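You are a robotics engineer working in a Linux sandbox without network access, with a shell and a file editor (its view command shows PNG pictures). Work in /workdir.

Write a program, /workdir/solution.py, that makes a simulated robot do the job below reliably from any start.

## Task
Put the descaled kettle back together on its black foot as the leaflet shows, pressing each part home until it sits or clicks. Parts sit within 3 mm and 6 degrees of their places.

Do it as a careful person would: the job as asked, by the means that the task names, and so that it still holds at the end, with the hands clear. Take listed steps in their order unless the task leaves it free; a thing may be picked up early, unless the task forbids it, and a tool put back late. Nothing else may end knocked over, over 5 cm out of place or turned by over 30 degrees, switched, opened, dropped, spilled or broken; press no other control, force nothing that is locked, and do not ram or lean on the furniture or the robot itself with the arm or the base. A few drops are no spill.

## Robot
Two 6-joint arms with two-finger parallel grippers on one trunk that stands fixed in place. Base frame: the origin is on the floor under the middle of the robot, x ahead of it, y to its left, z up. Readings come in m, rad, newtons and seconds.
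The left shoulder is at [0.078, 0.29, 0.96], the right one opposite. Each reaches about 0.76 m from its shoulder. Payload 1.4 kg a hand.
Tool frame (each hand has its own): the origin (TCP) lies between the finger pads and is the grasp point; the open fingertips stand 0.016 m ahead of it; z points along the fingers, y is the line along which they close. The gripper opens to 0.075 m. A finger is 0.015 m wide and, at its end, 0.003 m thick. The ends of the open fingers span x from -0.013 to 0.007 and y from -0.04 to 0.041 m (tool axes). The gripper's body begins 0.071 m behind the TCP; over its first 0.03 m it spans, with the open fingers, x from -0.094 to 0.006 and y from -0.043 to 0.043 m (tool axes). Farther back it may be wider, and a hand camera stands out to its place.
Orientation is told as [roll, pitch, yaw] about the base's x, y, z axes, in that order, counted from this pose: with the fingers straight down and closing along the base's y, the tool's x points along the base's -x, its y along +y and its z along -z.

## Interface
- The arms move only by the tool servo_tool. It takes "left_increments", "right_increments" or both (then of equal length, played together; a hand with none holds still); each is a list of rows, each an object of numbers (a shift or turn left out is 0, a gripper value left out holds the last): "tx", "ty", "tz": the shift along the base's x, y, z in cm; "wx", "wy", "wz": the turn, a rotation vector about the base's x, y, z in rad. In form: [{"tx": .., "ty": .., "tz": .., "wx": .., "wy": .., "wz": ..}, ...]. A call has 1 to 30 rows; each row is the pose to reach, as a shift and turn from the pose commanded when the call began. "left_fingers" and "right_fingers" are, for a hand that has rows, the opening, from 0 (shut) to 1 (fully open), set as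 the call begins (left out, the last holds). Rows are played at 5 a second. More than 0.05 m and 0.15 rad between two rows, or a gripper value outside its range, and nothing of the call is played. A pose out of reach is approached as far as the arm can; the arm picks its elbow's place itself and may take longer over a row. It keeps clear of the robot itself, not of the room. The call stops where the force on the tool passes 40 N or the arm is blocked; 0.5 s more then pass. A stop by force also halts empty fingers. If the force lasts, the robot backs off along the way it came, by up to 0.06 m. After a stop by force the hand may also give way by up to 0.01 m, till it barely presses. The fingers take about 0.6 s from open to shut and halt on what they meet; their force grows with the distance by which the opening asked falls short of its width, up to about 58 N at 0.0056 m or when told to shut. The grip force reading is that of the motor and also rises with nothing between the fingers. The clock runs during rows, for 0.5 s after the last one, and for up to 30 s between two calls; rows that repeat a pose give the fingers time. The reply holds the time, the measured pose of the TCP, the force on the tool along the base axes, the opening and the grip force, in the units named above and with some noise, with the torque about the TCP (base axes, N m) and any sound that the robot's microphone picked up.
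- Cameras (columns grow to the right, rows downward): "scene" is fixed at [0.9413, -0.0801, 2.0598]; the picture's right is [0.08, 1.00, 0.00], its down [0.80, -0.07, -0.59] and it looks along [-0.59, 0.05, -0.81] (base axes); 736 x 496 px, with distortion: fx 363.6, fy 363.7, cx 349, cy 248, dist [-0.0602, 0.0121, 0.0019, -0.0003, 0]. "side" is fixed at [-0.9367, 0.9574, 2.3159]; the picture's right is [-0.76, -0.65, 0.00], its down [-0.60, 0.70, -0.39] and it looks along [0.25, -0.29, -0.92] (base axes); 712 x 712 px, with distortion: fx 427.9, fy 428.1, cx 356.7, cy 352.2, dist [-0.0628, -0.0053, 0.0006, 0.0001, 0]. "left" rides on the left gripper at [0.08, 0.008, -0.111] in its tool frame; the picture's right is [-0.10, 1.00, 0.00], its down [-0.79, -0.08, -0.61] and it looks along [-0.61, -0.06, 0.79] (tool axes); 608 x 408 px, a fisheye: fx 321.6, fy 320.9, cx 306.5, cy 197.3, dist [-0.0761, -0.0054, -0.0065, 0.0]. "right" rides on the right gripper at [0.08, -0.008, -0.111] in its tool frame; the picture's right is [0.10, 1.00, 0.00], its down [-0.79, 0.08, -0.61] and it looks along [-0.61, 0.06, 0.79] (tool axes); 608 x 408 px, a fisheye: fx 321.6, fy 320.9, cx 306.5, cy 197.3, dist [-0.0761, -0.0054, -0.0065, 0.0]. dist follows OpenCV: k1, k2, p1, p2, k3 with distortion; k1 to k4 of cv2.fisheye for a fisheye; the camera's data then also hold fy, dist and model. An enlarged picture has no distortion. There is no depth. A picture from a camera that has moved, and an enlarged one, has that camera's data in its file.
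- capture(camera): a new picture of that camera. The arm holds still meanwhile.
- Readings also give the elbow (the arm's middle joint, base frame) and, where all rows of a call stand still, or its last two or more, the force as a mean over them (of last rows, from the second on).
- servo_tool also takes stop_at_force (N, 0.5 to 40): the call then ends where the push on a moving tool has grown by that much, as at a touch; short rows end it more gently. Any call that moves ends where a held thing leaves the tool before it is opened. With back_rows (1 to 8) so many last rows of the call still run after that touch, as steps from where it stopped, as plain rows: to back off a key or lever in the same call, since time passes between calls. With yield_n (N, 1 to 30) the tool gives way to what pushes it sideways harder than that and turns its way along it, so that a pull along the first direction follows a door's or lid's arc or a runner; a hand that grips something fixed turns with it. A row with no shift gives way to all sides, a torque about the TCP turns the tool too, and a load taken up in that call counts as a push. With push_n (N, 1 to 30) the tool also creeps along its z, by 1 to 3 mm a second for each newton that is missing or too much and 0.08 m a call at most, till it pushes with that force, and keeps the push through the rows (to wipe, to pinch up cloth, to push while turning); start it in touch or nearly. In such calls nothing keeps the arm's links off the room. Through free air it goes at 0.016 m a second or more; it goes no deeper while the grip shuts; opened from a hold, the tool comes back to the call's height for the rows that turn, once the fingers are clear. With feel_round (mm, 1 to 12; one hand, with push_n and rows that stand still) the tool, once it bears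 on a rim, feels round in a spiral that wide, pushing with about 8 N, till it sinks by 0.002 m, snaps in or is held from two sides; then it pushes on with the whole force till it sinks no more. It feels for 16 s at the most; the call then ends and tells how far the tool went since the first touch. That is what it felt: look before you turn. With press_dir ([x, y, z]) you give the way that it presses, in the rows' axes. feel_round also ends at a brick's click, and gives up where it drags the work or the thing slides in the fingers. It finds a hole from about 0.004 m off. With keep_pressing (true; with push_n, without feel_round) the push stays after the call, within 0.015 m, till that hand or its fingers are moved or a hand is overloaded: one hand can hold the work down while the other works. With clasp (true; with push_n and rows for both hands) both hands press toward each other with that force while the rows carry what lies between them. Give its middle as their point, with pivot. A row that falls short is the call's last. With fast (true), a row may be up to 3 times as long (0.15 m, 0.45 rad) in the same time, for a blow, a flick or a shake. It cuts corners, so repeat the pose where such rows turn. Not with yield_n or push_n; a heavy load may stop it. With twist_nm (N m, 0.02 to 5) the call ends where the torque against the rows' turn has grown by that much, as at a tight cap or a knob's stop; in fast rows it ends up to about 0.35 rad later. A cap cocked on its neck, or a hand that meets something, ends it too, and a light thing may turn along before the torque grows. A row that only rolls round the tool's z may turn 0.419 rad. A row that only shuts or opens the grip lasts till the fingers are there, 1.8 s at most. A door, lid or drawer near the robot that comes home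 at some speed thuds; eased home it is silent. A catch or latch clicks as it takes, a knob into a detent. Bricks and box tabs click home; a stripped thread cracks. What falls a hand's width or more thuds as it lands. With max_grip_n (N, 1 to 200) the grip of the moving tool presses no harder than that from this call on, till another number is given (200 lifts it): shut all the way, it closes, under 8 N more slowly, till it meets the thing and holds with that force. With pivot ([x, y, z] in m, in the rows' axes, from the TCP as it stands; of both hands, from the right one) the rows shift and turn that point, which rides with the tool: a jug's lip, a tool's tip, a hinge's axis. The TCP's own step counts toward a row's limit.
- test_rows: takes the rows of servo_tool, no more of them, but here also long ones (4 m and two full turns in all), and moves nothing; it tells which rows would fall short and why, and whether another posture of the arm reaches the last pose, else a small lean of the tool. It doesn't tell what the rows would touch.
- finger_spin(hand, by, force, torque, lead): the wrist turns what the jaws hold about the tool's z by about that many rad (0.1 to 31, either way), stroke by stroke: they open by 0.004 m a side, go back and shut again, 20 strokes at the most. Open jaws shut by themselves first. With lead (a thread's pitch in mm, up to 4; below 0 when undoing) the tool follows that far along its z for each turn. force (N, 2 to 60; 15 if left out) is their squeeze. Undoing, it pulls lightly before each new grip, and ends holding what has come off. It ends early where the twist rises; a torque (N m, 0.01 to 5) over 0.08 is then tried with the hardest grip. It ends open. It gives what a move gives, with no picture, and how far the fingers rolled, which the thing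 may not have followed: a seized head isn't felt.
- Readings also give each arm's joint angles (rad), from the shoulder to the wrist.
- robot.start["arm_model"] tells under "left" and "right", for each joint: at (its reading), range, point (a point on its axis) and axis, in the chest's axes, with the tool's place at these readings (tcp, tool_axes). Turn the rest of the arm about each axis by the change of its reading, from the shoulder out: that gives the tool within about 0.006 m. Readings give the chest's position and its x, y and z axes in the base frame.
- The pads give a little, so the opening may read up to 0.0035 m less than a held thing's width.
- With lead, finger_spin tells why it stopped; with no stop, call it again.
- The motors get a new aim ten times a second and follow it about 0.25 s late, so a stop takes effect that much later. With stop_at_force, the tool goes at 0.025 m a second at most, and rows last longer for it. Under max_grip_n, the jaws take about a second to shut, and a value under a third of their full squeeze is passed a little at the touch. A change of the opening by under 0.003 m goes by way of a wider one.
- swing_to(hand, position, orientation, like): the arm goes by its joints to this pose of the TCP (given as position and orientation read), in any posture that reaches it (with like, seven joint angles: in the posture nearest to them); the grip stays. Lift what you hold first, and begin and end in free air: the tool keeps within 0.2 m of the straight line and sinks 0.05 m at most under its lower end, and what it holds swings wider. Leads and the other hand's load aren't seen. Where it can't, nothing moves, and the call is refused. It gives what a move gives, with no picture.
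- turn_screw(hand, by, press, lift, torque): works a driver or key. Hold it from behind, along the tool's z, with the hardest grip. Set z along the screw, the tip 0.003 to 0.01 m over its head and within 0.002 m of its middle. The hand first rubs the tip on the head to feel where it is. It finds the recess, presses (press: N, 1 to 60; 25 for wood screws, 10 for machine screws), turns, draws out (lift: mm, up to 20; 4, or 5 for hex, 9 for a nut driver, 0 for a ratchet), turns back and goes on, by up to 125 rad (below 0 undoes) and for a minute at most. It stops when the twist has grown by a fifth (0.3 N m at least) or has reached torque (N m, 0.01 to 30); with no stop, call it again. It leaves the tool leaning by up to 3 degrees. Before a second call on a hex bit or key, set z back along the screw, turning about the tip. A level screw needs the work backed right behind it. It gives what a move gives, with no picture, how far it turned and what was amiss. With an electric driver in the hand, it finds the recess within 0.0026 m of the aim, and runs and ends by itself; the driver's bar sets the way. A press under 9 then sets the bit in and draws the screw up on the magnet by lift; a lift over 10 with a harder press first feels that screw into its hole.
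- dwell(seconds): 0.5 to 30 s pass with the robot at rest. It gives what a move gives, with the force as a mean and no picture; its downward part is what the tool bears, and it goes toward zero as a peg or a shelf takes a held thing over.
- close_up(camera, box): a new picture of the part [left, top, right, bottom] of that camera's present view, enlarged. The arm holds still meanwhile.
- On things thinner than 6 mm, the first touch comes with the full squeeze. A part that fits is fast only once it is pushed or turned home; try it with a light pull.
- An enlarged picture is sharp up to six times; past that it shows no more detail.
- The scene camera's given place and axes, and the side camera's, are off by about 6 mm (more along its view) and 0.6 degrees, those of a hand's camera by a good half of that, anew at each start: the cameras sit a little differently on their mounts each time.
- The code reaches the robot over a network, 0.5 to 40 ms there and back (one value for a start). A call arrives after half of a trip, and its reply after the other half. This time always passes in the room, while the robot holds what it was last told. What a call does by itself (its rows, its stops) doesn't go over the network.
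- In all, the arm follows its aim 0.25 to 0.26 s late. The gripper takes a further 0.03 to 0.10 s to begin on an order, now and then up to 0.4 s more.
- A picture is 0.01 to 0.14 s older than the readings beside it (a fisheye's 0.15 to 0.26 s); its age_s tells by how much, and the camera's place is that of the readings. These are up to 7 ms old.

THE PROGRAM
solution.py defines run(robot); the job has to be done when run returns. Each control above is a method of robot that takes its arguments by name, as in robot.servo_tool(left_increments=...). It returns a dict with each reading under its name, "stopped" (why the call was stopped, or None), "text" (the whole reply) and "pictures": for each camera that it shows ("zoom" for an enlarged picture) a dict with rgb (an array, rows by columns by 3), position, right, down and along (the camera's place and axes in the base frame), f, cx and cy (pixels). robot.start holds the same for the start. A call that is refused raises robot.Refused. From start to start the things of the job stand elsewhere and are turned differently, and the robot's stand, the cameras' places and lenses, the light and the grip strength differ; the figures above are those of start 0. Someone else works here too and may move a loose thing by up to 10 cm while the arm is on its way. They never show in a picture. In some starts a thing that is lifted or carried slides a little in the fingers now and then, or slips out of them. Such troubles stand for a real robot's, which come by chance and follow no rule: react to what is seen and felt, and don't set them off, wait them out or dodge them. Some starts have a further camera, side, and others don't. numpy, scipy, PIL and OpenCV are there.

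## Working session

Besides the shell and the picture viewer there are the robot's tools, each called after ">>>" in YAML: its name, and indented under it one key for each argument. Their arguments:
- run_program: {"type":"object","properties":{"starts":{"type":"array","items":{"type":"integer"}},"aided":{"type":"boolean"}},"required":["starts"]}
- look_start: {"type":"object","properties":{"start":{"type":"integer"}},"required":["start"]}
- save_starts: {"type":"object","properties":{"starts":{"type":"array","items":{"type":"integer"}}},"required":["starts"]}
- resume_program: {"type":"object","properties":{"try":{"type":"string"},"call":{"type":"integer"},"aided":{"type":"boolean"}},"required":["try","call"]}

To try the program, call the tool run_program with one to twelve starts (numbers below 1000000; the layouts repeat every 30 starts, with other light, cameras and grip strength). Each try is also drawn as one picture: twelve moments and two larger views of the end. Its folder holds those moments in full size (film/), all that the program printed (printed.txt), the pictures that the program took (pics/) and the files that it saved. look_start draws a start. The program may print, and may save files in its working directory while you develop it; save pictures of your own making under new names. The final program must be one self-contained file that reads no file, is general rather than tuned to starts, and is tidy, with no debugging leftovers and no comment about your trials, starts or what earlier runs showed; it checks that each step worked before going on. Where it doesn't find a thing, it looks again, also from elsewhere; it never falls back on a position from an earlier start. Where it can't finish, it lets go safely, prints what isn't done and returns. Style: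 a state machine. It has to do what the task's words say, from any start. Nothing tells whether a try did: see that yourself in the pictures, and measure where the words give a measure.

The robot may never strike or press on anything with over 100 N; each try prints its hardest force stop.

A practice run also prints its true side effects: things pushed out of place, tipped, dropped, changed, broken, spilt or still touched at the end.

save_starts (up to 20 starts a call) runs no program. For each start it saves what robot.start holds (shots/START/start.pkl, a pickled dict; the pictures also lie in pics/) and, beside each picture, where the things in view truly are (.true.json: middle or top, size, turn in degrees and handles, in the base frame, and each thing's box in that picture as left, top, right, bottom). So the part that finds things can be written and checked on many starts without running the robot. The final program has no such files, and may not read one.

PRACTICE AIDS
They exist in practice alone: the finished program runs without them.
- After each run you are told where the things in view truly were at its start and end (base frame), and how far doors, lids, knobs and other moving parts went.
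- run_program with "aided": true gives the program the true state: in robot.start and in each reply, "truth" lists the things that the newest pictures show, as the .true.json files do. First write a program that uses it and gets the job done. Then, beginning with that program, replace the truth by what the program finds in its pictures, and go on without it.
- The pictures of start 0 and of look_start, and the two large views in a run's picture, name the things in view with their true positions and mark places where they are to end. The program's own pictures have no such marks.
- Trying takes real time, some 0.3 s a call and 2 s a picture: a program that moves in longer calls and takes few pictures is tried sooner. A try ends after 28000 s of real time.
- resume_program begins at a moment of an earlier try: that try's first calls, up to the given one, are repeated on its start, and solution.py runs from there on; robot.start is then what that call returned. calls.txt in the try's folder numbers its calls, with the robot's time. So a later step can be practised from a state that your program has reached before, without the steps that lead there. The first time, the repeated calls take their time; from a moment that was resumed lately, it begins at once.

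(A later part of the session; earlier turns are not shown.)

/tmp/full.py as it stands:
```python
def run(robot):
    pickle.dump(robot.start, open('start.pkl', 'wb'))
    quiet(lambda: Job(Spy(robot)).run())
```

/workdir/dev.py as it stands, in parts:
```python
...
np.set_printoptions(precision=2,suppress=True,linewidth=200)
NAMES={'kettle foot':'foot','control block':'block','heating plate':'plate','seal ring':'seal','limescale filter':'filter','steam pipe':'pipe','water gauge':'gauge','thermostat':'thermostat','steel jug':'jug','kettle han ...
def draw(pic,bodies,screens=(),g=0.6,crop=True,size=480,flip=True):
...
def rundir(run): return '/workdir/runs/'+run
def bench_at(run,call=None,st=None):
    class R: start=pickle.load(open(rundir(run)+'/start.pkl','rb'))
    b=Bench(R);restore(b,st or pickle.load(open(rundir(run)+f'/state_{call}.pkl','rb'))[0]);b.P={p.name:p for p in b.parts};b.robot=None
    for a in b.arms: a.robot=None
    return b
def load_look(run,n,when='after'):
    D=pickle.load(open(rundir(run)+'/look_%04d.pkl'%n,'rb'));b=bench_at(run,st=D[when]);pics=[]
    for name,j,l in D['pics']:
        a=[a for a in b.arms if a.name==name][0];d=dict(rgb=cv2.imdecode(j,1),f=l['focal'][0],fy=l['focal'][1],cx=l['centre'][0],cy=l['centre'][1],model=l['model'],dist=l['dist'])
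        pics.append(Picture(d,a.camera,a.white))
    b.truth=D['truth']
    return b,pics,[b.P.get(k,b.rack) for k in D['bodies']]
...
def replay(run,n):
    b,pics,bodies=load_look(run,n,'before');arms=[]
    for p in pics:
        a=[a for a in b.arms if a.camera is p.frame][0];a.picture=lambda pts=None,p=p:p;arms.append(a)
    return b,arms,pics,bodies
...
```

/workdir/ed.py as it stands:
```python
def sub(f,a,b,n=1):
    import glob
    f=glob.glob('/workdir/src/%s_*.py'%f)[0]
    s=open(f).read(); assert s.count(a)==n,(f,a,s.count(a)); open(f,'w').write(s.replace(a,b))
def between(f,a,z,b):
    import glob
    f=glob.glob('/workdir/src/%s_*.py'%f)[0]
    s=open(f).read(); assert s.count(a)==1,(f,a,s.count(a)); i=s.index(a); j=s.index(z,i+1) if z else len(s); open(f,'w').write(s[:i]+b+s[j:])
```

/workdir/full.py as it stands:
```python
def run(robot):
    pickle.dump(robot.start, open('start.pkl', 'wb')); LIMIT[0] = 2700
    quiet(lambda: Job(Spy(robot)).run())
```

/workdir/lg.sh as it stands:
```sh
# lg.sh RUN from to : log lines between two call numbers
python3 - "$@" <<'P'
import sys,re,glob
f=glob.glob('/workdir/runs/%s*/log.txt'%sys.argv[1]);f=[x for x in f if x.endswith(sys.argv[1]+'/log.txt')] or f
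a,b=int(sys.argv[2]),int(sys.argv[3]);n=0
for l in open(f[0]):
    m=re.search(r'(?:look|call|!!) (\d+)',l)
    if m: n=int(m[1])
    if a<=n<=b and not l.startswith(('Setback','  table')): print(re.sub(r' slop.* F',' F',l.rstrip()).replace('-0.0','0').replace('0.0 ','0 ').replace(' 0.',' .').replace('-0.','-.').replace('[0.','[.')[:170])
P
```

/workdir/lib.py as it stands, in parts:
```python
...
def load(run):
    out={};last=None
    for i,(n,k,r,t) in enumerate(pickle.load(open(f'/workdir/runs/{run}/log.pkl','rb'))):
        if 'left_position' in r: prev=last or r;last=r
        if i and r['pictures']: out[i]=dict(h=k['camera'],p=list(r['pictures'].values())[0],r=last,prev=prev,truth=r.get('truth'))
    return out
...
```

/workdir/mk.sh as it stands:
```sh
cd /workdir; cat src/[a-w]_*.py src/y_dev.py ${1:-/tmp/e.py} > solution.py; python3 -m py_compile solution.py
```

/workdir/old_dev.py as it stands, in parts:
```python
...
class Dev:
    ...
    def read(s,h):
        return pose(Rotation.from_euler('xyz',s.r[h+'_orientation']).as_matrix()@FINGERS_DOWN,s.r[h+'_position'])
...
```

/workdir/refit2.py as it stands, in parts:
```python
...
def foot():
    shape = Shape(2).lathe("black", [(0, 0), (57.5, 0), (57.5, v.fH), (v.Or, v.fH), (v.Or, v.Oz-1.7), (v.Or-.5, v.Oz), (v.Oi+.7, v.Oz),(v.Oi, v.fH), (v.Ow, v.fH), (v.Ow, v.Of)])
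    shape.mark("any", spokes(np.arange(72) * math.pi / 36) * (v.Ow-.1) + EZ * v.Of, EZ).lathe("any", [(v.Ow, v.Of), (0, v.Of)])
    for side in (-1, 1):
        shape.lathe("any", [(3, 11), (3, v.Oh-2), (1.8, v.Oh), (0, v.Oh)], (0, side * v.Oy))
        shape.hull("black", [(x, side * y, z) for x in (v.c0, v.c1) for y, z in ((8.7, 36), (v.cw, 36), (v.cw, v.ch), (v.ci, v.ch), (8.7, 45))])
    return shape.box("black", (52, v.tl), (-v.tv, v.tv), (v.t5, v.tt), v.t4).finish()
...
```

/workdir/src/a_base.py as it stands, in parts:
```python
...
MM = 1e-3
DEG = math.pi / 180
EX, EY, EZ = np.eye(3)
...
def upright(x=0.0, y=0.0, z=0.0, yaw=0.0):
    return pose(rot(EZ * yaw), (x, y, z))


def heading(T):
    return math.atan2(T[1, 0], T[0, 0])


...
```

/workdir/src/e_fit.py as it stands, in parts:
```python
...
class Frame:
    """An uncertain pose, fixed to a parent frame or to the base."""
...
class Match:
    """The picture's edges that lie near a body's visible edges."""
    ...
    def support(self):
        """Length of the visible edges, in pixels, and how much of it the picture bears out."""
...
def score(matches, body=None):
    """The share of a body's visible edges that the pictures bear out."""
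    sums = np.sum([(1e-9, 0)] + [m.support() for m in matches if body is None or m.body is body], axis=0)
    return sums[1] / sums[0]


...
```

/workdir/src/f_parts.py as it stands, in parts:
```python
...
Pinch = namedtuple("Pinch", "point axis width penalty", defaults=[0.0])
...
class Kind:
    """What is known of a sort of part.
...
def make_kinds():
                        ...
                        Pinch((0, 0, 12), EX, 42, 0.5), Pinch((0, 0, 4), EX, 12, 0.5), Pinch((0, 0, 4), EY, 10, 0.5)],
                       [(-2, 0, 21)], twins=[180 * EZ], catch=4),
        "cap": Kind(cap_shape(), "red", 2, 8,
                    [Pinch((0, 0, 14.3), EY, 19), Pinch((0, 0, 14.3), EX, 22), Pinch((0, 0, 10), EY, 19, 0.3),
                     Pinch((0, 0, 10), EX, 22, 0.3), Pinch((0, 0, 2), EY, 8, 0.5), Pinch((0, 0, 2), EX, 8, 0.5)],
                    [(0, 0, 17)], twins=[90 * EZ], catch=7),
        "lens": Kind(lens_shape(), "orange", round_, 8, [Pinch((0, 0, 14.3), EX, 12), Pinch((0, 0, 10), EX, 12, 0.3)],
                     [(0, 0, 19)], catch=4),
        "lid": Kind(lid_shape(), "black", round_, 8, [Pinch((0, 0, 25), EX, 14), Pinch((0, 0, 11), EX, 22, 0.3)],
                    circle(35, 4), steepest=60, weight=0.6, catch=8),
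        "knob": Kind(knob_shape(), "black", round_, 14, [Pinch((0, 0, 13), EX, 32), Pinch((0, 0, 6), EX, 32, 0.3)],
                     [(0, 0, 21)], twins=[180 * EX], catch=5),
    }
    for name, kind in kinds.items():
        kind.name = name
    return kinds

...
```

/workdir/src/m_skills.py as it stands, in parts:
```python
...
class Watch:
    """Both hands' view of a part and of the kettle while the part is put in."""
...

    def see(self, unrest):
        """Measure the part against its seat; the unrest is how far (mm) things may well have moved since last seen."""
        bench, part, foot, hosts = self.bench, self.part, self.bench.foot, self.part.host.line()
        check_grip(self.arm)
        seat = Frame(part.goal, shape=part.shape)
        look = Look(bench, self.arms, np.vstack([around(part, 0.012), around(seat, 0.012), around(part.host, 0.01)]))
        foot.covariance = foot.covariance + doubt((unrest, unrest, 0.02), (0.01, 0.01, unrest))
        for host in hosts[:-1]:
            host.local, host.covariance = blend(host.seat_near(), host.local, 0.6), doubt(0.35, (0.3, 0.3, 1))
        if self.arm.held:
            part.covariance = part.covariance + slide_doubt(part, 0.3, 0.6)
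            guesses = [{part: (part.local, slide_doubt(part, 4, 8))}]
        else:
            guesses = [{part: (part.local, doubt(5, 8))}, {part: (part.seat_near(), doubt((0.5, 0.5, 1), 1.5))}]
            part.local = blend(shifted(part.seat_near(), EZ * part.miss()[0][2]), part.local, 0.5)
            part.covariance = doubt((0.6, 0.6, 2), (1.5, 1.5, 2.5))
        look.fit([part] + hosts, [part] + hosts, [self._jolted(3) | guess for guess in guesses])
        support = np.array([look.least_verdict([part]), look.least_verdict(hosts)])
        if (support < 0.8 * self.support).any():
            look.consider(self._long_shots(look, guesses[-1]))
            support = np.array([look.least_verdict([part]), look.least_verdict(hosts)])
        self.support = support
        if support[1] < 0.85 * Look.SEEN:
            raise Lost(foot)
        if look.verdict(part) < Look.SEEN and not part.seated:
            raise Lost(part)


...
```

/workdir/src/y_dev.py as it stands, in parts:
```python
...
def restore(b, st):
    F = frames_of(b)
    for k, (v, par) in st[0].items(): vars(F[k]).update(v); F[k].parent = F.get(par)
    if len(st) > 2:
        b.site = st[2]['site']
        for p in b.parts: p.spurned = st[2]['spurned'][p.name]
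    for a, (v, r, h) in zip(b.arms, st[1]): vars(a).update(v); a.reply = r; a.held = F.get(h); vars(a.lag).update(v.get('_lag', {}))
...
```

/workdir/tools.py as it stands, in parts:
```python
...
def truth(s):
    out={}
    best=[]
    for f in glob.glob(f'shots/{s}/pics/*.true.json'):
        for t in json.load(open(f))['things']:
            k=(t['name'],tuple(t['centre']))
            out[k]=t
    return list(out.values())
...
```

View /tmp/a.png

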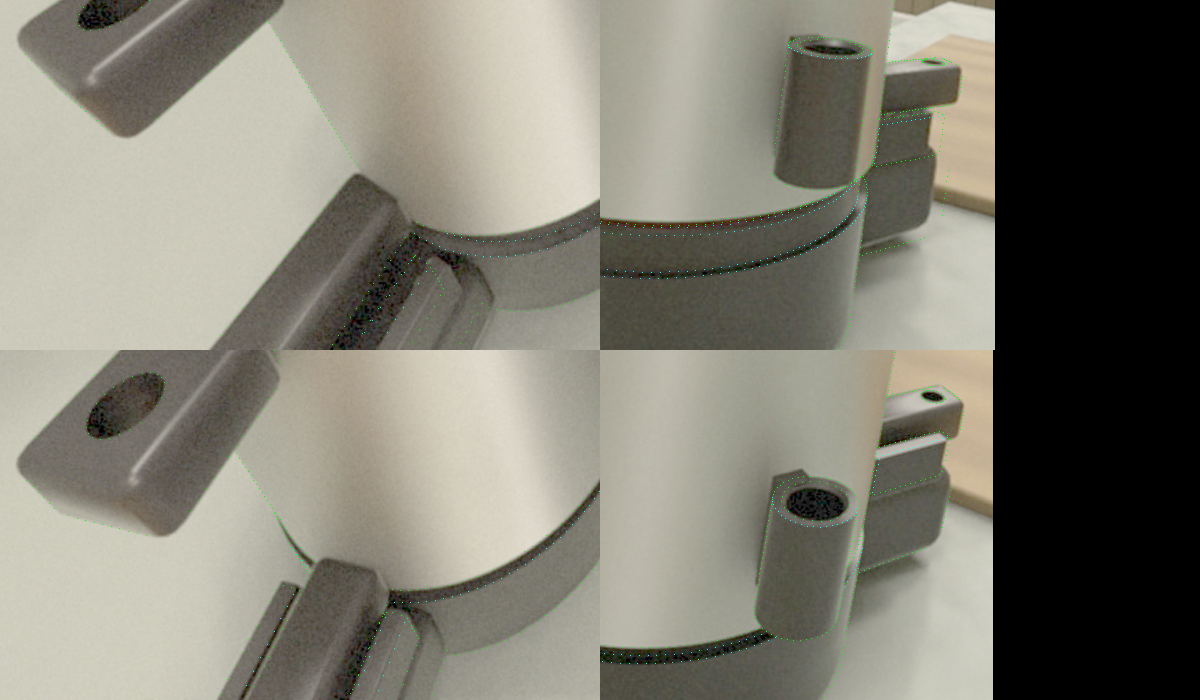

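```bash
cd /workdir && cat > /tmp/t5.py <<'EOF'
exec(open('/workdir/dev.py').read())
for run in sorted(os.listdir('/workdir/runs')):
    if run[:3] not in sys.argv[1:] and run not in sys.argv[1:]: continue
    b=None;out=[];last=None
    for f in sorted(glob.glob(rundir(run)+'/look_*.pkl')):
        D=pickle.load(open(f,'rb'))
        if 'foot' not in D['bodies'] or 'kettle foot' not in D['truth']: continue
        if b is None: b=bench_at(run,st=D['after'])
        else: restore(b,D['after'])
        if not b.foot.seated or D['bodies'][-1]!='foot': continue
        if b.P['jug'].seated: break
        e=round(heading(b.foot.T)/DEG-D['truth']['kettle foot']['yaw']);k=D['bodies'][0].split()[-1][:1]
        if k!=last: out.append(' '+k+':')
        last=k;out.append('%d'%e)
    print(run[1:3]+run[9:],''.join(out)[:170])
EOF
python3 /tmp/t5.py 028 029 032; cat src/e_fit.py | sed -n 95,304p
```

```text
2818  b:-1-1-1-1-1 t:000000000000 p:00011 r:00011 j:1100000
2830  b:00000 t:11100000000 p:000000 r:000000 j:0001
2831  b:11111 t:11111111110010 p:0000 r:-1-1-1-1000 j:11111
2832  b:00000 t:111111111111 p:0000000 r:-1-10000 j:0001
2833  b:11111 t:111111111 p:11111 r:11111 j:2111111
2834  b:0000 t:00000000000 p:0000000 r:00000 j:0000
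2835  b:000000 t:000000000000 p:0-1-1-10 r:11111 j:10000
2836  b:000000 t:00000000000000 p:0-100 r:-1000 j:0010
2837  b:1111 t:1001101111111 p:1110 r:0000011 j:111111111
2838  b:0000 t:000000000111100 p:000000 r:01100 j:0000
2839  b:000000 t:0000001000000 p:00000 r:-3-4-4-4-4-4-3 j:-4-4-4-4-5-5-5000000
2935  b:0000 t:-1000000000000 p:0-1-1-1-1-1-1 r:0000 j:0000
2940  b:00000 t:11111112110000 p:00000 r:000000 j:111100
2941  b:00000 t:0000000000000 p:0000 r:00000 j:00000
2942  b:00000 t:0000000000 p:00000 r:-2-1-1-10 j:0000000
2943  b:11111 t:111110001 p:11111 r:000434 j:5555544555454111101
2944  b:0000 t:011111111111 p:000000 r:0000000 j:11101
2945  b:000000 t:00000000000000 p:00000 r:-10000 j:0000
2946  b:0000 t:0000000000 p:00000 r:-1-1-10000 j:0000000
2947  b:00000 t:00000000000000 p:00-10-1-1-1 r:0-1-10-1-1-10 j:-100000
2948  b:-1-1-10 t:00000000000000000000 p:000000 r:000000 j:0001
2949  b:0-1-1-10 t:000000110000 p:00000 r:00000 j:100-1
3241  b:00000 t:0000000000 p:0000 r:0000 j:00000
3260  b:00000 t:000000000000 p:00000000000 r:-3-1-1-1 j:0000
3261  b:0000 t:000000000000000 p:10000 r:-1-10-1 j:00000
3262  b:000001 t:1111111111111 p:1111100 r:0000-10 j:0-1-101
3263  b:00000 t:0000000000 p:000000 r:00000 j:00000
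3264  b:0000000 t:1111111000001 p:00000 r:00000 j:001001
3265  b:0000 t:001110000000 p:00000 r:-2-3-3-4-4 j:-4-5-5-5-5-6-6-6-5-6-6-6-6-6-7-7-7-7-7-6-6-6-6-6-8-6-6-7-8-6-6-6-6-6-6-6-5-5-5-4-5-5-5-4-4-4-4-4-4-4-4-4-5-4-4-5-6-5-4-4-4-5
3266  b:00000 t:000000-1
3267  b:0-1001 t:11111113111 p:000-1 r:-1-1-1-11 j:1111
3268  b:0001 t:1111111110011 p:0000 r:11111111 j:22210-1
3269  b:00000 t:0000000000000 p:00000 r:-1-133334 j:0000
        values = cv2.remap(image[top:top + height + 1, left:left + width + 1].astype(np.float32), grid - np.float32([left, top]),
                           None, cv2.INTER_LINEAR, borderMode=cv2.BORDER_REPLICATE)
        return values.reshape(pixels.shape[:-1] + (3,))

    def open_to(self, points, screens):
        """Which points lie in the picture with none of the screening bodies in front of them."""
        free = self.holds(self.pixels(points))
        for body in self.blinds + screens:
            if not free.any():
                break
            back = inv(body.T)
            eye, own = carry(back, self.eye), carry(back, points[free])
            towards = body.shape.middle - eye
            if norm(towards) ** 2 - np.maximum(unit(own - eye) @ towards, 0).max() ** 2 < body.shape.radius ** 2:
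                free[free] = ~body.shape.hides(eye, own, slack=0.8 * MM)
        return free


class Match:
    """The picture's edges that lie near a body's visible edges."""

    CHOICES = 3

    def __init__(self, picture, body, screens, reach, spacing=5):
        self.picture, self.body = picture, body
        shape, T = body.shape, body.T
        self.scale = picture.scale(body.middle)
        self.reach = max(3.0, reach * self.scale)
        level = int(np.clip(math.ceil(math.log2(self.reach / 9)), 0, 4))
        stride = 2 ** level
        spacing = max(spacing * math.sqrt(stride) / self.scale, shape.radius / 40)
        index, points, outward, outline = shape.edges_from(carry(inv(T), picture.eye), spacing)
        points, outward = carry(T, points), outward @ T[:3, :3].T
        keep = picture.open_to(points, [s for s in screens if s is not body])
        border = keep & (outline | (shape.kind[index] == Shape.MARK))
        if border.any():
            pixels = picture.pixels(points)
            crowded = math.hypot(max(1.2 * self.reach, 4), spacing * self.scale / 2)
            keep &= border | (cKDTree(pixels[border]).query(pixels)[0] > crowded)
        self.index, points, outward, self.outline = index[keep], points[keep], outward[keep], outline[keep]
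        self.count = len(self.index)
        if not self.count:
            return
        self.origin = picture.pixels(points)
        along = (picture.pixels(points + shape.tangent[self.index] @ T[:3, :3].T * 1e-5) - self.origin) / 1e-5
        self.share = np.minimum(np.linalg.norm(along, axis=1) * np.maximum(shape.length[self.index], spacing), 12)
        along = unit(along)
        self.normal = along[:, ::-1] * [1, -1]
        self.normal *= np.sign(((picture.pixels(points + outward * 1e-5) - self.origin) * self.normal).sum(1, keepdims=True))
        half = math.ceil(self.reach / stride) + 3
        steps = np.arange(-half, half + 1) * stride
        grid = (self.origin[:, None, None] + steps[:, None, None] * self.normal[:, None, None]
                + np.array([-1.5, 0, 1.5])[:, None] * stride * along[:, None, None])
        sheen = np.interp(outward[:, 2], (0.75, 0.85), (0, 0.65)) * self.outline * GLOSSY[shape.paint[self.index]]
        self._choose(picture.sample(grid, level).mean(2), steps, stride, sheen[:, None])

    def _choose(self, profile, steps, stride, sheen):
        """Pick the likeliest edges across each point; a glossy top that is seen at a low angle may show any colour."""
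        shape = self.body.shape
        change = profile[:, 2:] - profile[:, :-2]
        change = np.sqrt((change ** 2).mean(2) + 2 * change.var(2))
        before, peak, after = change[:, 1:-3], change[:, 2:-2], change[:, 3:-1]
        floor = 2.0 + 0.06 * profile[:, 3:-3].mean(2)
        quality = np.where((peak >= before) & (peak > after), peak ** 2 / (peak ** 2 + floor ** 2), 0)
        plain, like = (likeness(profile / self.picture.white, shape.paint[self.index, None], shade) for shade in (0, self.picture.shade))
        inner, outer = np.maximum(like[:, :-6], like[:, 1:-5]), np.maximum(like[:, 6:], like[:, 5:-1])
        border = (self.outline | (shape.kind[self.index] == Shape.MARK))[:, None]
        quality *= np.where(border, np.maximum((0.1 + 0.9 * inner) * (1 - 0.4 * plain[:, 6:]), sheen), 0.1 + 0.5 * np.minimum(inner, outer))
        brighter = (profile[:, 5:-1] - profile[:, 1:-5]).sum(2) > 0
        quality *= np.where((shape.paint[self.index, None] == PAINT_NAMES.index("hole")) & ~brighter, 0.2, 1)
        strength = quality * np.sqrt(peak / (peak + 6 * floor))
        best = np.argsort(-strength, axis=1)[:, :self.CHOICES]
        exact = steps[3:-3] + stride * 0.5 * (before - after) / np.minimum(before - 2 * peak + after, -1e-6)
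        self.found, self.quality, self.strength = (np.take_along_axis(a, best, 1) for a in (exact, quality, strength))

    @property
    def grain(self):
        """How closely, in pixels, model and picture can be expected to agree."""
        return math.hypot(0.5, 0.15 * MM * self.scale)

    def misses(self):
        T = self.body.T
        points = carry(T, self.body.shape.contour(carry(inv(T), self.picture.eye), self.index)[0])
        probes = points[:, None] + np.vstack([np.zeros(3), np.eye(3) * 1e-6])
        across = ((self.picture.pixels(probes) - self.origin[:, None]) * self.normal[:, None]).sum(2)
        return points, (across[:, 1:] - across[:, :1]) / 1e-6, across[:, :1] - self.found

    def pulls(self, slack):
        """Points, gradients, residuals and weights, with the choices weighed at a share of the reach."""
        points, gradient, misses = self.misses()
        width = max(1.3 * self.grain, slack * self.reach)
        belief = self.strength * np.exp(-0.5 * np.minimum((misses / width) ** 2, 60))
        total = belief.sum(1)
        weight = total / (total + 0.25) * self.share / 25 / max(self.grain, 0.3 * width) ** 2
        return points, gradient, (belief * misses).sum(1) / (total + 1e-30), weight

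    def support(self):
        """Length of the visible edges, in pixels, and how much of it the picture bears out."""
        if not self.count:
            return 0.0, 0.0
        agree = (self.quality * np.exp(-0.5 * np.minimum((self.misses()[2] / (1.6 * self.grain)) ** 2, 60))).max(1)
        border = self.outline | (self.body.shape.kind[self.index] == Shape.MARK)
        weight = self.share * np.where(border, 1, 0.4)
        return float(weight.sum()), float(weight @ np.minimum(agree / np.where(border, 0.7, 0.45), 1))


def levers(frame, points, gradient):
    """How the residuals change with a small shift and turn of a frame that carries the points."""
    T = frame.T
    return np.hstack([gradient @ T[:3, :3], np.cross(points - T[:3, 3], gradient) @ T[:3, :3]])


def fit(pictures, bodies, screens, free, reaches, priors=None, spacing=5, covariance=None, means=0.0):
    """Move the free frames until the bodies' edges agree with the pictures.

    The reaches (mm) tell, round by round, how far from each edge to look. Returns the last
    round's matches and the covariance of the free frames.
    """
    priors = priors or [frame.local for frame in free]
    slots = {id(frame): np.arange(6 * i, 6 * i + 6) for i, frame in enumerate(free)}
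    certainty = np.linalg.inv(linalg.block_diag(*[frame.covariance for frame in free]) if covariance is None else covariance)
    matches, information = [], certainty
    for reach in reaches:
        matches = [Match(picture, body, screens, reach * MM, spacing) for picture in pictures for body in bodies
                   if picture.faces(body)]
        matches = [match for match in matches if match.count]
        for slack in (0.6, 0.4, 0.25, 0.15):
            information = certainty.copy()
            pull = certainty @ (np.concatenate([offset(prior, frame.local) for prior, frame in zip(priors, free)]) - means)
            for match in matches:
                points, gradient, residual, weight = match.pulls(slack)
                seen, seeing = match.body.line(), match.picture.frame.line()
                movers = [(1 if frame in seen else -1, frame) for frame in free if (frame in seen) != (frame in seeing)]
                if movers:
                    J = np.hstack([sign * levers(frame, points, gradient) for sign, frame in movers])
                    rows = np.concatenate([slots[id(frame)] for _, frame in movers])
                    information[np.ix_(rows, rows)] += (J.T * weight) @ J
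                    pull[rows] += J.T @ (weight * residual)
            step = -np.linalg.solve(information, pull)
            for frame in free:
                frame.local = nudged(frame.local, step[slots[id(frame)]])
    return matches, np.linalg.inv(information)


def score(matches, body=None):
    """The share of a body's visible edges that the pictures bear out."""
    sums = np.sum([(1e-9, 0)] + [m.support() for m in matches if body is None or m.body is body], axis=0)
    return sums[1] / sums[0]


class EdgeMap:
    """How strongly a picture shows edges of each direction, for sliding outlines across it."""

    BINS, FULL, STRIP = 8, 127, 128

    def __init__(self, picture, level):
        self.picture, self.stride = picture, 2 ** level
        image = np.pad(picture.levels[level], ((4, 4), (0, 0), (0, 0)), "edge")
        self.maps = np.concatenate([self._strip(image[top:top + self.STRIP + 8])[:, 4:-4] for top in range(0, len(image) - 8, self.STRIP)], 1)
        self.maps[:, [0, -1]] = self.maps[:, :, [0, -1]] = 0

    def _strip(self, image):
        grey = image.mean(2, np.float32, keepdims=True)
        image = grey + 1.7 * (image - grey)
        dx, dy = (cv2.Sobel(image, cv2.CV_32F, *order) / 4 for order in ((1, 0), (0, 1)))
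        xx, yy, xy = (dx * dx).mean(2), (dy * dy).mean(2), (dx * dy).mean(2)
        strength = self.FULL * (xx + yy) / (xx + yy + (3 + 0.1 * grey[..., 0]) ** 2)
        angle = np.arctan2(2 * xy, xx - yy)
        return np.stack([cv2.GaussianBlur(strength * (np.maximum(np.cos(angle - 2 * math.pi * b / self.BINS), 0) ** 2 - 0.15), (0, 0), 0.7)
                         for b in range(self.BINS)]).round().astype(np.int8)

    def _directions(self, points, tangents, weights):
        pixels = self.picture.pixels(points)
        along = self.picture.pixels(points + tangents * 1e-5) - pixels
        weights = weights * np.linalg.norm(along, axis=1)
        bins = np.round(np.arctan2(along[:, 0], -along[:, 1]) / math.pi * self.BINS).astype(int) % self.BINS
        return pixels, bins, (weights / (weights.sum() + 1e-15) / self.FULL).astype(np.float32)

    def agreement(self, points, tangents, weights, shifts):
        """How well edge points agree after each of some shifts in space."""
        _, bins, weights = self._directions(points, tangents, weights)
        cells = np.round(self.picture.pixels(points + shifts[:, None]) / self.stride)
        columns, rows = np.moveaxis(np.clip(cells, 0, np.array(self.maps.shape[:0:-1]) - 1).astype(int), -1, 0)
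        return self.maps[bins, rows, columns] @ weights

    def slide(self, points, tangents, weights, reach):
        """The shift in pixels, within the reach, at which edge points agree best, and how well."""
        pixels, bins, weights = self._directions(points, tangents, weights)
        steps = np.arange(-math.ceil(reach / self.stride), math.ceil(reach / self.stride) + 1)
        _, height, width = self.maps.shape
        columns, rows = (np.clip(np.round(pixels[:, k, None] / self.stride).astype(int) + steps, 0, size - 1)
                         for k, size in enumerate((width, height)))
        cells = ((bins[:, None] * height + rows) * width)[:, :, None] + columns[:, None]
        total = np.tensordot(weights, self.maps.ravel().take(cells), 1)
        row, column = np.unravel_index(total.argmax(), total.shape)
        return np.array([steps[column], steps[row]]) * self.stride, float(total[row, column])


def outline_of(picture, bodies, screens, spacing):
    """Visible edge points of some bodies, about so many pixels apart, with tangents and weights."""
    rows = []
    for body in bodies:
        T, shape = body.T, body.shape
        index, points, _, outline = shape.edges_from(carry(inv(T), picture.eye), spacing / picture.scale(body.middle))
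        points = carry(T, points)
        weights = np.where(outline | (shape.kind[index] == Shape.MARK), 1, 0.3)
        row = np.column_stack([points, shape.tangent[index] @ T[:3, :3].T, weights])
        rows.append(row if screens is None else row[picture.open_to(points, [s for s in screens if s is not body])])
    rows = np.vstack(rows)
    return rows[:, :3], rows[:, 3:6], rows[:, 6]
```

```bash
cd /workdir && grep -h -A22 "^def settle_twins\|^def verdict" src/h_bench.py | awk 'NF' | head -50; grep -A16 "def check_heading" src/n_seek.py; cat > /tmp/t6.py <<'EOF'
exec(open('/workdir/dev.py').read())
for run in sorted(os.listdir('/workdir/runs')):
    if run[:3] not in sys.argv[1:] and run not in sys.argv[1:]: continue
    for f in sorted(glob.glob(rundir(run)+'/look_*.pkl')):
        D=pickle.load(open(f,'rb'))
        if D['bodies']!=['jug','foot'] or len(D['pics'])<2: continue
        b,pics,bodies=load_look(run,int(f[-8:-4]));foot=b.foot
        if not foot.seated: continue
        T=foot.local;e=heading(T)/DEG-D['truth']['kettle foot']['yaw'];S=[];t=time.time();hs=np.arange(-9,9.1,1.)
        for h in hs:
            foot.local=T@upright(yaw=(h-e)*DEG)
            S.append([Match(p,foot,b.screens,.8*MM).support() for p in pics])
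        S=np.array(S);tot=S[...,1].sum(1)/S[...,0].sum(1);each=S[...,1]/(S[...,0]+1e-9);far=np.abs(hs-hs[tot.argmax()])>2
        print(run[1:3]+run[9:],f[-8:-4],'est %.1f best %d margin %.3f each %s'%(e,hs[tot.argmax()],tot.max()-tot[far].max(),hs[each.argmax(0)]),'%.1fs'%(time.time()-t));break
EOF
python3 /tmp/t6.py 028 029 032
```

```text
def verdict(pictures, body, screens):
    """From 0 to 1, how well pictures bear out a body's edges and colours."""
    total, weight, best_seen = 0.0, 1e-9, 0.0
    for picture in pictures:
        if picture.faces(body):
            colour, seen = colour_score(picture, body, screens)
            length, found = Match(picture, body, screens, MM, 3).support()
            total += found * min(1.0, 0.15 + 0.25 * picture.shade + colour)
            weight, best_seen = weight + length, max(best_seen, seen)
    return total / weight * min(1.0, 0.4 + best_seen)
def settle_twins(pictures, part, screens):
    """Turn a part to a pose that looks much the same, if the details speak for that one."""
    screens, pictures = [screen for screen in screens if screen is not part], [picture for picture in pictures if picture.faces(part)]
    def promise(T):
        body, total = Frame(T, shape=part.shape), 0.0
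        for picture in pictures:
            edges = picture.edges(part.middle, 3 * MM)
            agreement = edges.agreement(*outline_of(picture, [body], screens, 2 * edges.stride), np.zeros((1, 3)))[0]
            total += agreement * colour_score(picture, body, screens)[0]
        return total
    def evidence(body):
        matches, _ = fit(pictures, [body], screens, [body], (max(2, 0.06 * part.shape.radius / MM), 2, 1, 1), spacing=3)
        return sum(found - 0.3 * length for length, found in map(Match.support, matches)) * (1 + 0.05 * body.T[2, 2])
    if part.kind.twins:
        poses = [part.T] + sorted(part.T @ part.kind.twins, key=promise)[-3:]
        bodies = [Frame(T, None, doubt(1, (1.5, 1.5, 3)), part.shape) for T in poses]
        best = max(bodies, key=evidence)
        if norm(gap(best.T, part.T)[1]) > 5 * DEG:
            part.hang(part.parent, best.T)
    def check_heading(self, part):
        """Have the fixed camera tell which way a nearly round part faces, as a hand's view may miss what shows it."""
        if len(part.kind.twins) > 1:
            for arm in self.bench.arms:
                park(self.bench, arm)
            settle_twins([self.survey.overview(0.8)], part, self.bench.fixtures)

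    def tours(self):
        scans = []
        for arm in [arm for arm in self.bench.arms if not arm.held]:
            for x, y, z, *angles in Survey.TOUR:
                lowest = max(z, TABLE_TOP + self.tallest_lost + 0.05)
                scans += self._scan_from(arm, [arm.posture(x, y, lowest + more, *angles) for more in (0, 0.04, 0.08)])
            park(self.bench, arm)
        return scans

    def _find_kettle(self, scans):
2818 0357 est 0.6 best 1 margin 0.044 each [0. 1.] 0.2s
2830 0338 est 0.2 best 0 margin 0.043 each [0. 1.] 0.2s
2831 0395 est 0.5 best 1 margin 0.031 each [0. 1.] 0.2s
2832 0427 est -0.1 best 0 margin 0.082 each [0. 0.] 0.3s
2833 0392 est 1.5 best -1 margin 0.003 each [-7.  2.] 0.2s
2834 0351 est 0.1 best 0 margin 0.045 each [0. 9.] 0.3s
2835 0511 est 0.6 best 1 margin 0.029 each [1. 3.] 0.5s
2836 0429 est 0.2 best 0 margin 0.021 each [-1.  0.] 0.2s
2837 0366 est 0.8 best 1 margin 0.057 each [1. 1.] 0.3s
2838 0355 est 0.1 best 0 margin 0.047 each [0. 0.] 0.4s
2839 0376 est -4.1 best -1 margin 0.029 each [ 0. -1.] 0.3s
2935 0365 est -0.1 best 0 margin 0.072 each [0. 7.] 0.3s
2940 0390 est 0.6 best 1 margin 0.022 each [-7.  1.] 0.2s
2941 0352 est -0.1 best 0 margin 0.056 each [0. 0.] 0.3s
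2942 0361 est -0.0 best 0 margin 0.032 each [0. 0.] 0.2s
2943 0377 est 4.9 best 1 margin 0.067 each [ 1. -9.] 0.2s
2944 0353 est 0.7 best -1 margin 0.020 each [-1.  0.] 0.2s
2945 0434 est -0.2 best 0 margin 0.023 each [-6.  0.] 0.3s
2946 0366 est 0.1 best 5 margin 0.003 each [5. 1.] 0.2s
2947 0383 est -0.7 best 0 margin 0.013 each [-6.  0.] 0.2s
2948 0402 est 0.3 best 0 margin 0.051 each [0. 0.] 0.2s
2949 0365 est 0.5 best 1 margin 0.024 each [-1.  1.] 0.3s
3241 0348 est -0.1 best 0 margin 0.024 each [ 0. -7.] 0.2s
3260 0384 est 0.0 best 0 margin 0.028 each [0. 0.] 0.2s
3261 0351 est 0.3 best 0 margin 0.007 each [-6.  0.] 0.3s
3262 0377 est -0.2 best 1 margin 0.043 each [1. 0.] 0.4s
3263 0335 est 0.1 best 0 margin 0.025 each [-5.  0.] 0.3s
3264 0362 est 0.4 best 2 margin 0.018 each [ 1. -9.] 0.3s
3265 0332 est -3.7 best 1 margin 0.030 each [1. 1.] 0.2s
3267 0359 est 0.6 best 1 margin 0.048 each [0. 1.] 0.4s
3268 0354 est 2.0 best 5 margin 0.001 each [ 1. -4.] 0.2s
3269 0380 est -0.2 best 0 margin 0.029 each [0. 0.] 0.2s
```

```bash
cd /workdir && cat > /tmp/e1.py <<'EOF'
from ed import *
sub('m','''    def see(self, unrest):
''','''    def _mind_heading(self, look, before):
        """Only its spur shows which way the filled foot faces: go by it only when it matters, and then try each heading."""
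        foot, T = self.bench.foot, self.bench.foot.local

        def worth(turn):
            foot.local = T @ upright(yaw=turn)
            return score([Match(picture, foot, self.bench.screens, 0.8 * MM) for picture in look.pictures]) - 0.012 * bool(turn)

        if self.part.kind.turns == Kind.ROUND:
            foot.local = T @ upright(yaw=before - heading(T))
        elif self.part.kind.turns == 1 and self.arm.held:
            foot.local = T @ upright(yaw=max(np.arange(-10, 11) * DEG, key=worth))

    def see(self, unrest):
''')
sub('m','''        seat = Frame(part.goal, shape=part.shape)
''','''        seat, facing = Frame(part.goal, shape=part.shape), heading(foot.T)
''')
sub('m','''        self.support = support
''','''        self.support = support
        if part.host is foot:
            self._mind_heading(look, facing)
''')
EOF
PYTHONPATH=. python3 /tmp/e1.py; sh lg.sh 032_start64 848 880 | sed 's/  */ /g'; sh lg.sh 032_start67 874 886| sed 's/  */ /g';  sh lg.sh 032_start65 1468 1480| sed 's/  */ /g'; sh lg.sh 032_start65 1010 1030| sed 's/  */ /g'
```

```text
 look 852 g0/2 .62 free d [-.2 .3 .0] [.4 .2 .3] F .9
 grip 20.5 force 35
!! 861 the lid is not where it was thought to be < take take
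== RECOVER lid call 861 t 1663 cpu 213 MB 295
 look 865 g0/2 .69 .13 .00 .00 free d [0 0 .0] [0 0 .0] F -.3
 look 865 g0/3 .73 free d [-.9 -1.0 -.2] [-.2 0 .1] F -.3
 look 865 g0/7 .73 free d [-.9 -1.0 -.2] [-.2 0 .1] F -.3
 look 865 g0/11 .73 free d [-.9 -1.0 -.2] [-.2 0 .1] F -.3
== CHOOSE lid call 865 t 1676 cpu 214 MB 295
lid r1.6[30/7 33/4] pinch [ . . 25.] pad [ . . 11.] from [ .57 -.5 .75] to [ .38 04 .9 ] rise 20 call 867
 look 869 g0/3 .68 .47 .00 free d [.5 .1 .3] [-.2 -.4 -.1] F -.2
 look 872 g0/2 .60 free d [-.4 0 -.1] [.1 .3 .6] F .0
 grip 12.8 force 31
 look 877 g0/3 .66 held d [.1 .1 .1] [-.2 .1 .1] F -2.8
== PUT_IN lid call 877 t 1692 cpu 215 MB 295
lid r1.3[33/7 33/4] pinch [ . . 25.] pad [ . . 11.] from [ .62 -.52 .74] to [ .39 02 .9 ] rise 20 call 874
 look 877 g0/3 .65 .46 .00 free d [1.1 -.1 1.0] [2.0 1.8 .5] F 2.5
 look 880 g0/2 .60 free d [-.7 .2 .0] [.1 .4 .5] F 1.5
 grip 20.5 force 31
!! 885 the lid is not where it was thought to be < take take
== RECOVER lid call 885 t 1707 cpu 221 MB 315
 look 1470 g0/3 .59 .00 .55 .00 free d [.3 -.1 .6] [.7 -.3 .0] F 2.0
 look 1474 g0/2 .57 free d [-.5 0 0] [.1 .5 0] F 1.0
 grip 0 force 36
!! 1479 the lid is not where it was thought to be < take take
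== RECOVER lid call 1479 t 2583 cpu 386 MB 303
 look 1012 g0/2 .69 .52 .00 .00 free d [0 0 .0] [0 0 .0] F .0
 look 1012 g0/3 .10 free d [2.0 1.1 .1] [.2 0 -5.1] F .0
 look 1012 g6/7 .21 free d [-8.6 -76.8 .3] [0 0 -6.8] F .0
 look 1012 g9/11 .56 free d [-11.8 -125.1 12.1] [56.3 -11.7 79.6] F .0
== CHOOSE limescale filter call 1012 t 1673 cpu 259 MB 303
limescale filter r2.6[50/7 49/7] pinch [ . 12. 15.] pad [-1. . 7.] from [ .56 -.27 .75] to [ .36 -.19 .75] rise 22 call 1014
 look 1016 g2/3 .42 .86 .70 .61 free d [-.6 -2.6 -.1] [6.0 0 -1.1] F 1.5
 look 1016 g2/7 .42 .86 .70 .61 free d [-.6 -2.6 -.1] [6.0 0 -1.1] F 1.5
 look 1016 g2/11 .42 .86 .70 .61 free d [-.6 -2.6 -.1] [6.0 0 -1.1] F 1.5
 look 1017 g0/2 .38 free d [.1 1.0 -.1] [.3 -.1 -.4] F 1.5
 look 1017 g0/7 .38 free d [.1 1.0 -.1] [.3 -.1 -.4] F 1.5
 look 1020 g0/2 .29 free d [.1 0 .0] [.9 -.1 -1.1] F 1.0
 look 1020 g0/7 .29 free d [.1 0 .0] [.9 -.1 -1.1] F 1.0
 grip 0 force 16
!! 1027 the limescale filter is not where it was thought to be < take take
== RECOVER limescale filter call 1027 t 1712 cpu 274 MB 303
```

```bash
cd /workdir && cat > /tmp/e1.py <<'EOF'
from ed import *
sub('f','Pinch((0, 0, 25), EX, 14)','Pinch((0, 0, 26), EX, 14)')
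EOF
PYTHONPATH=. python3 /tmp/e1.py; cat > /tmp/t7.py <<'EOF'
exec(open('/workdir/dev.py').read())
for run,n,name in (('032_start65',332,'jug'),('032_start65',711,'jug'),('029_start43',377,'jug'),('028_start33',392,'jug'),('032_start65',295,'seal ring')):
    ns=[int(f[-8:-4]) for f in sorted(glob.glob(rundir(run)+'/look_*.pkl'))];n=min(ns,key=lambda k:abs(k-n))
    b,arms,pics,bodies=replay(run,n);w=Watch(b,arms[0],bodies[0]);w.arms=arms;h=heading(b.foot.T)/DEG;t=time.time();w.see(1.5)
    print(run,n,bodies[0].name,h,heading(b.foot.T)/DEG,b.truth['kettle foot']['yaw'],time.time()-t)
EOF
python3 /tmp/t7.py; sh mk.sh full.py; rm -rf bak/src_run33; cp -r src bak/src_run33
```

```text
032_start65 332 jug 59.20737048760948 63.00094633617539 63.0 2.6224963665008545
032_start65 711 jug 58.17278659034746 62.117112583825694 62.0 2.902247428894043
029_start43 377 jug 71.21182137284092 67.82840635680401 67.0 3.462740421295166
028_start33 392 jug 67.77653948363638 68.54242853320862 67.0 2.6680233478546143
032_start65 293 seal ring 60.69406515794298 60.694054234118 63.0 1.4096574783325195
```

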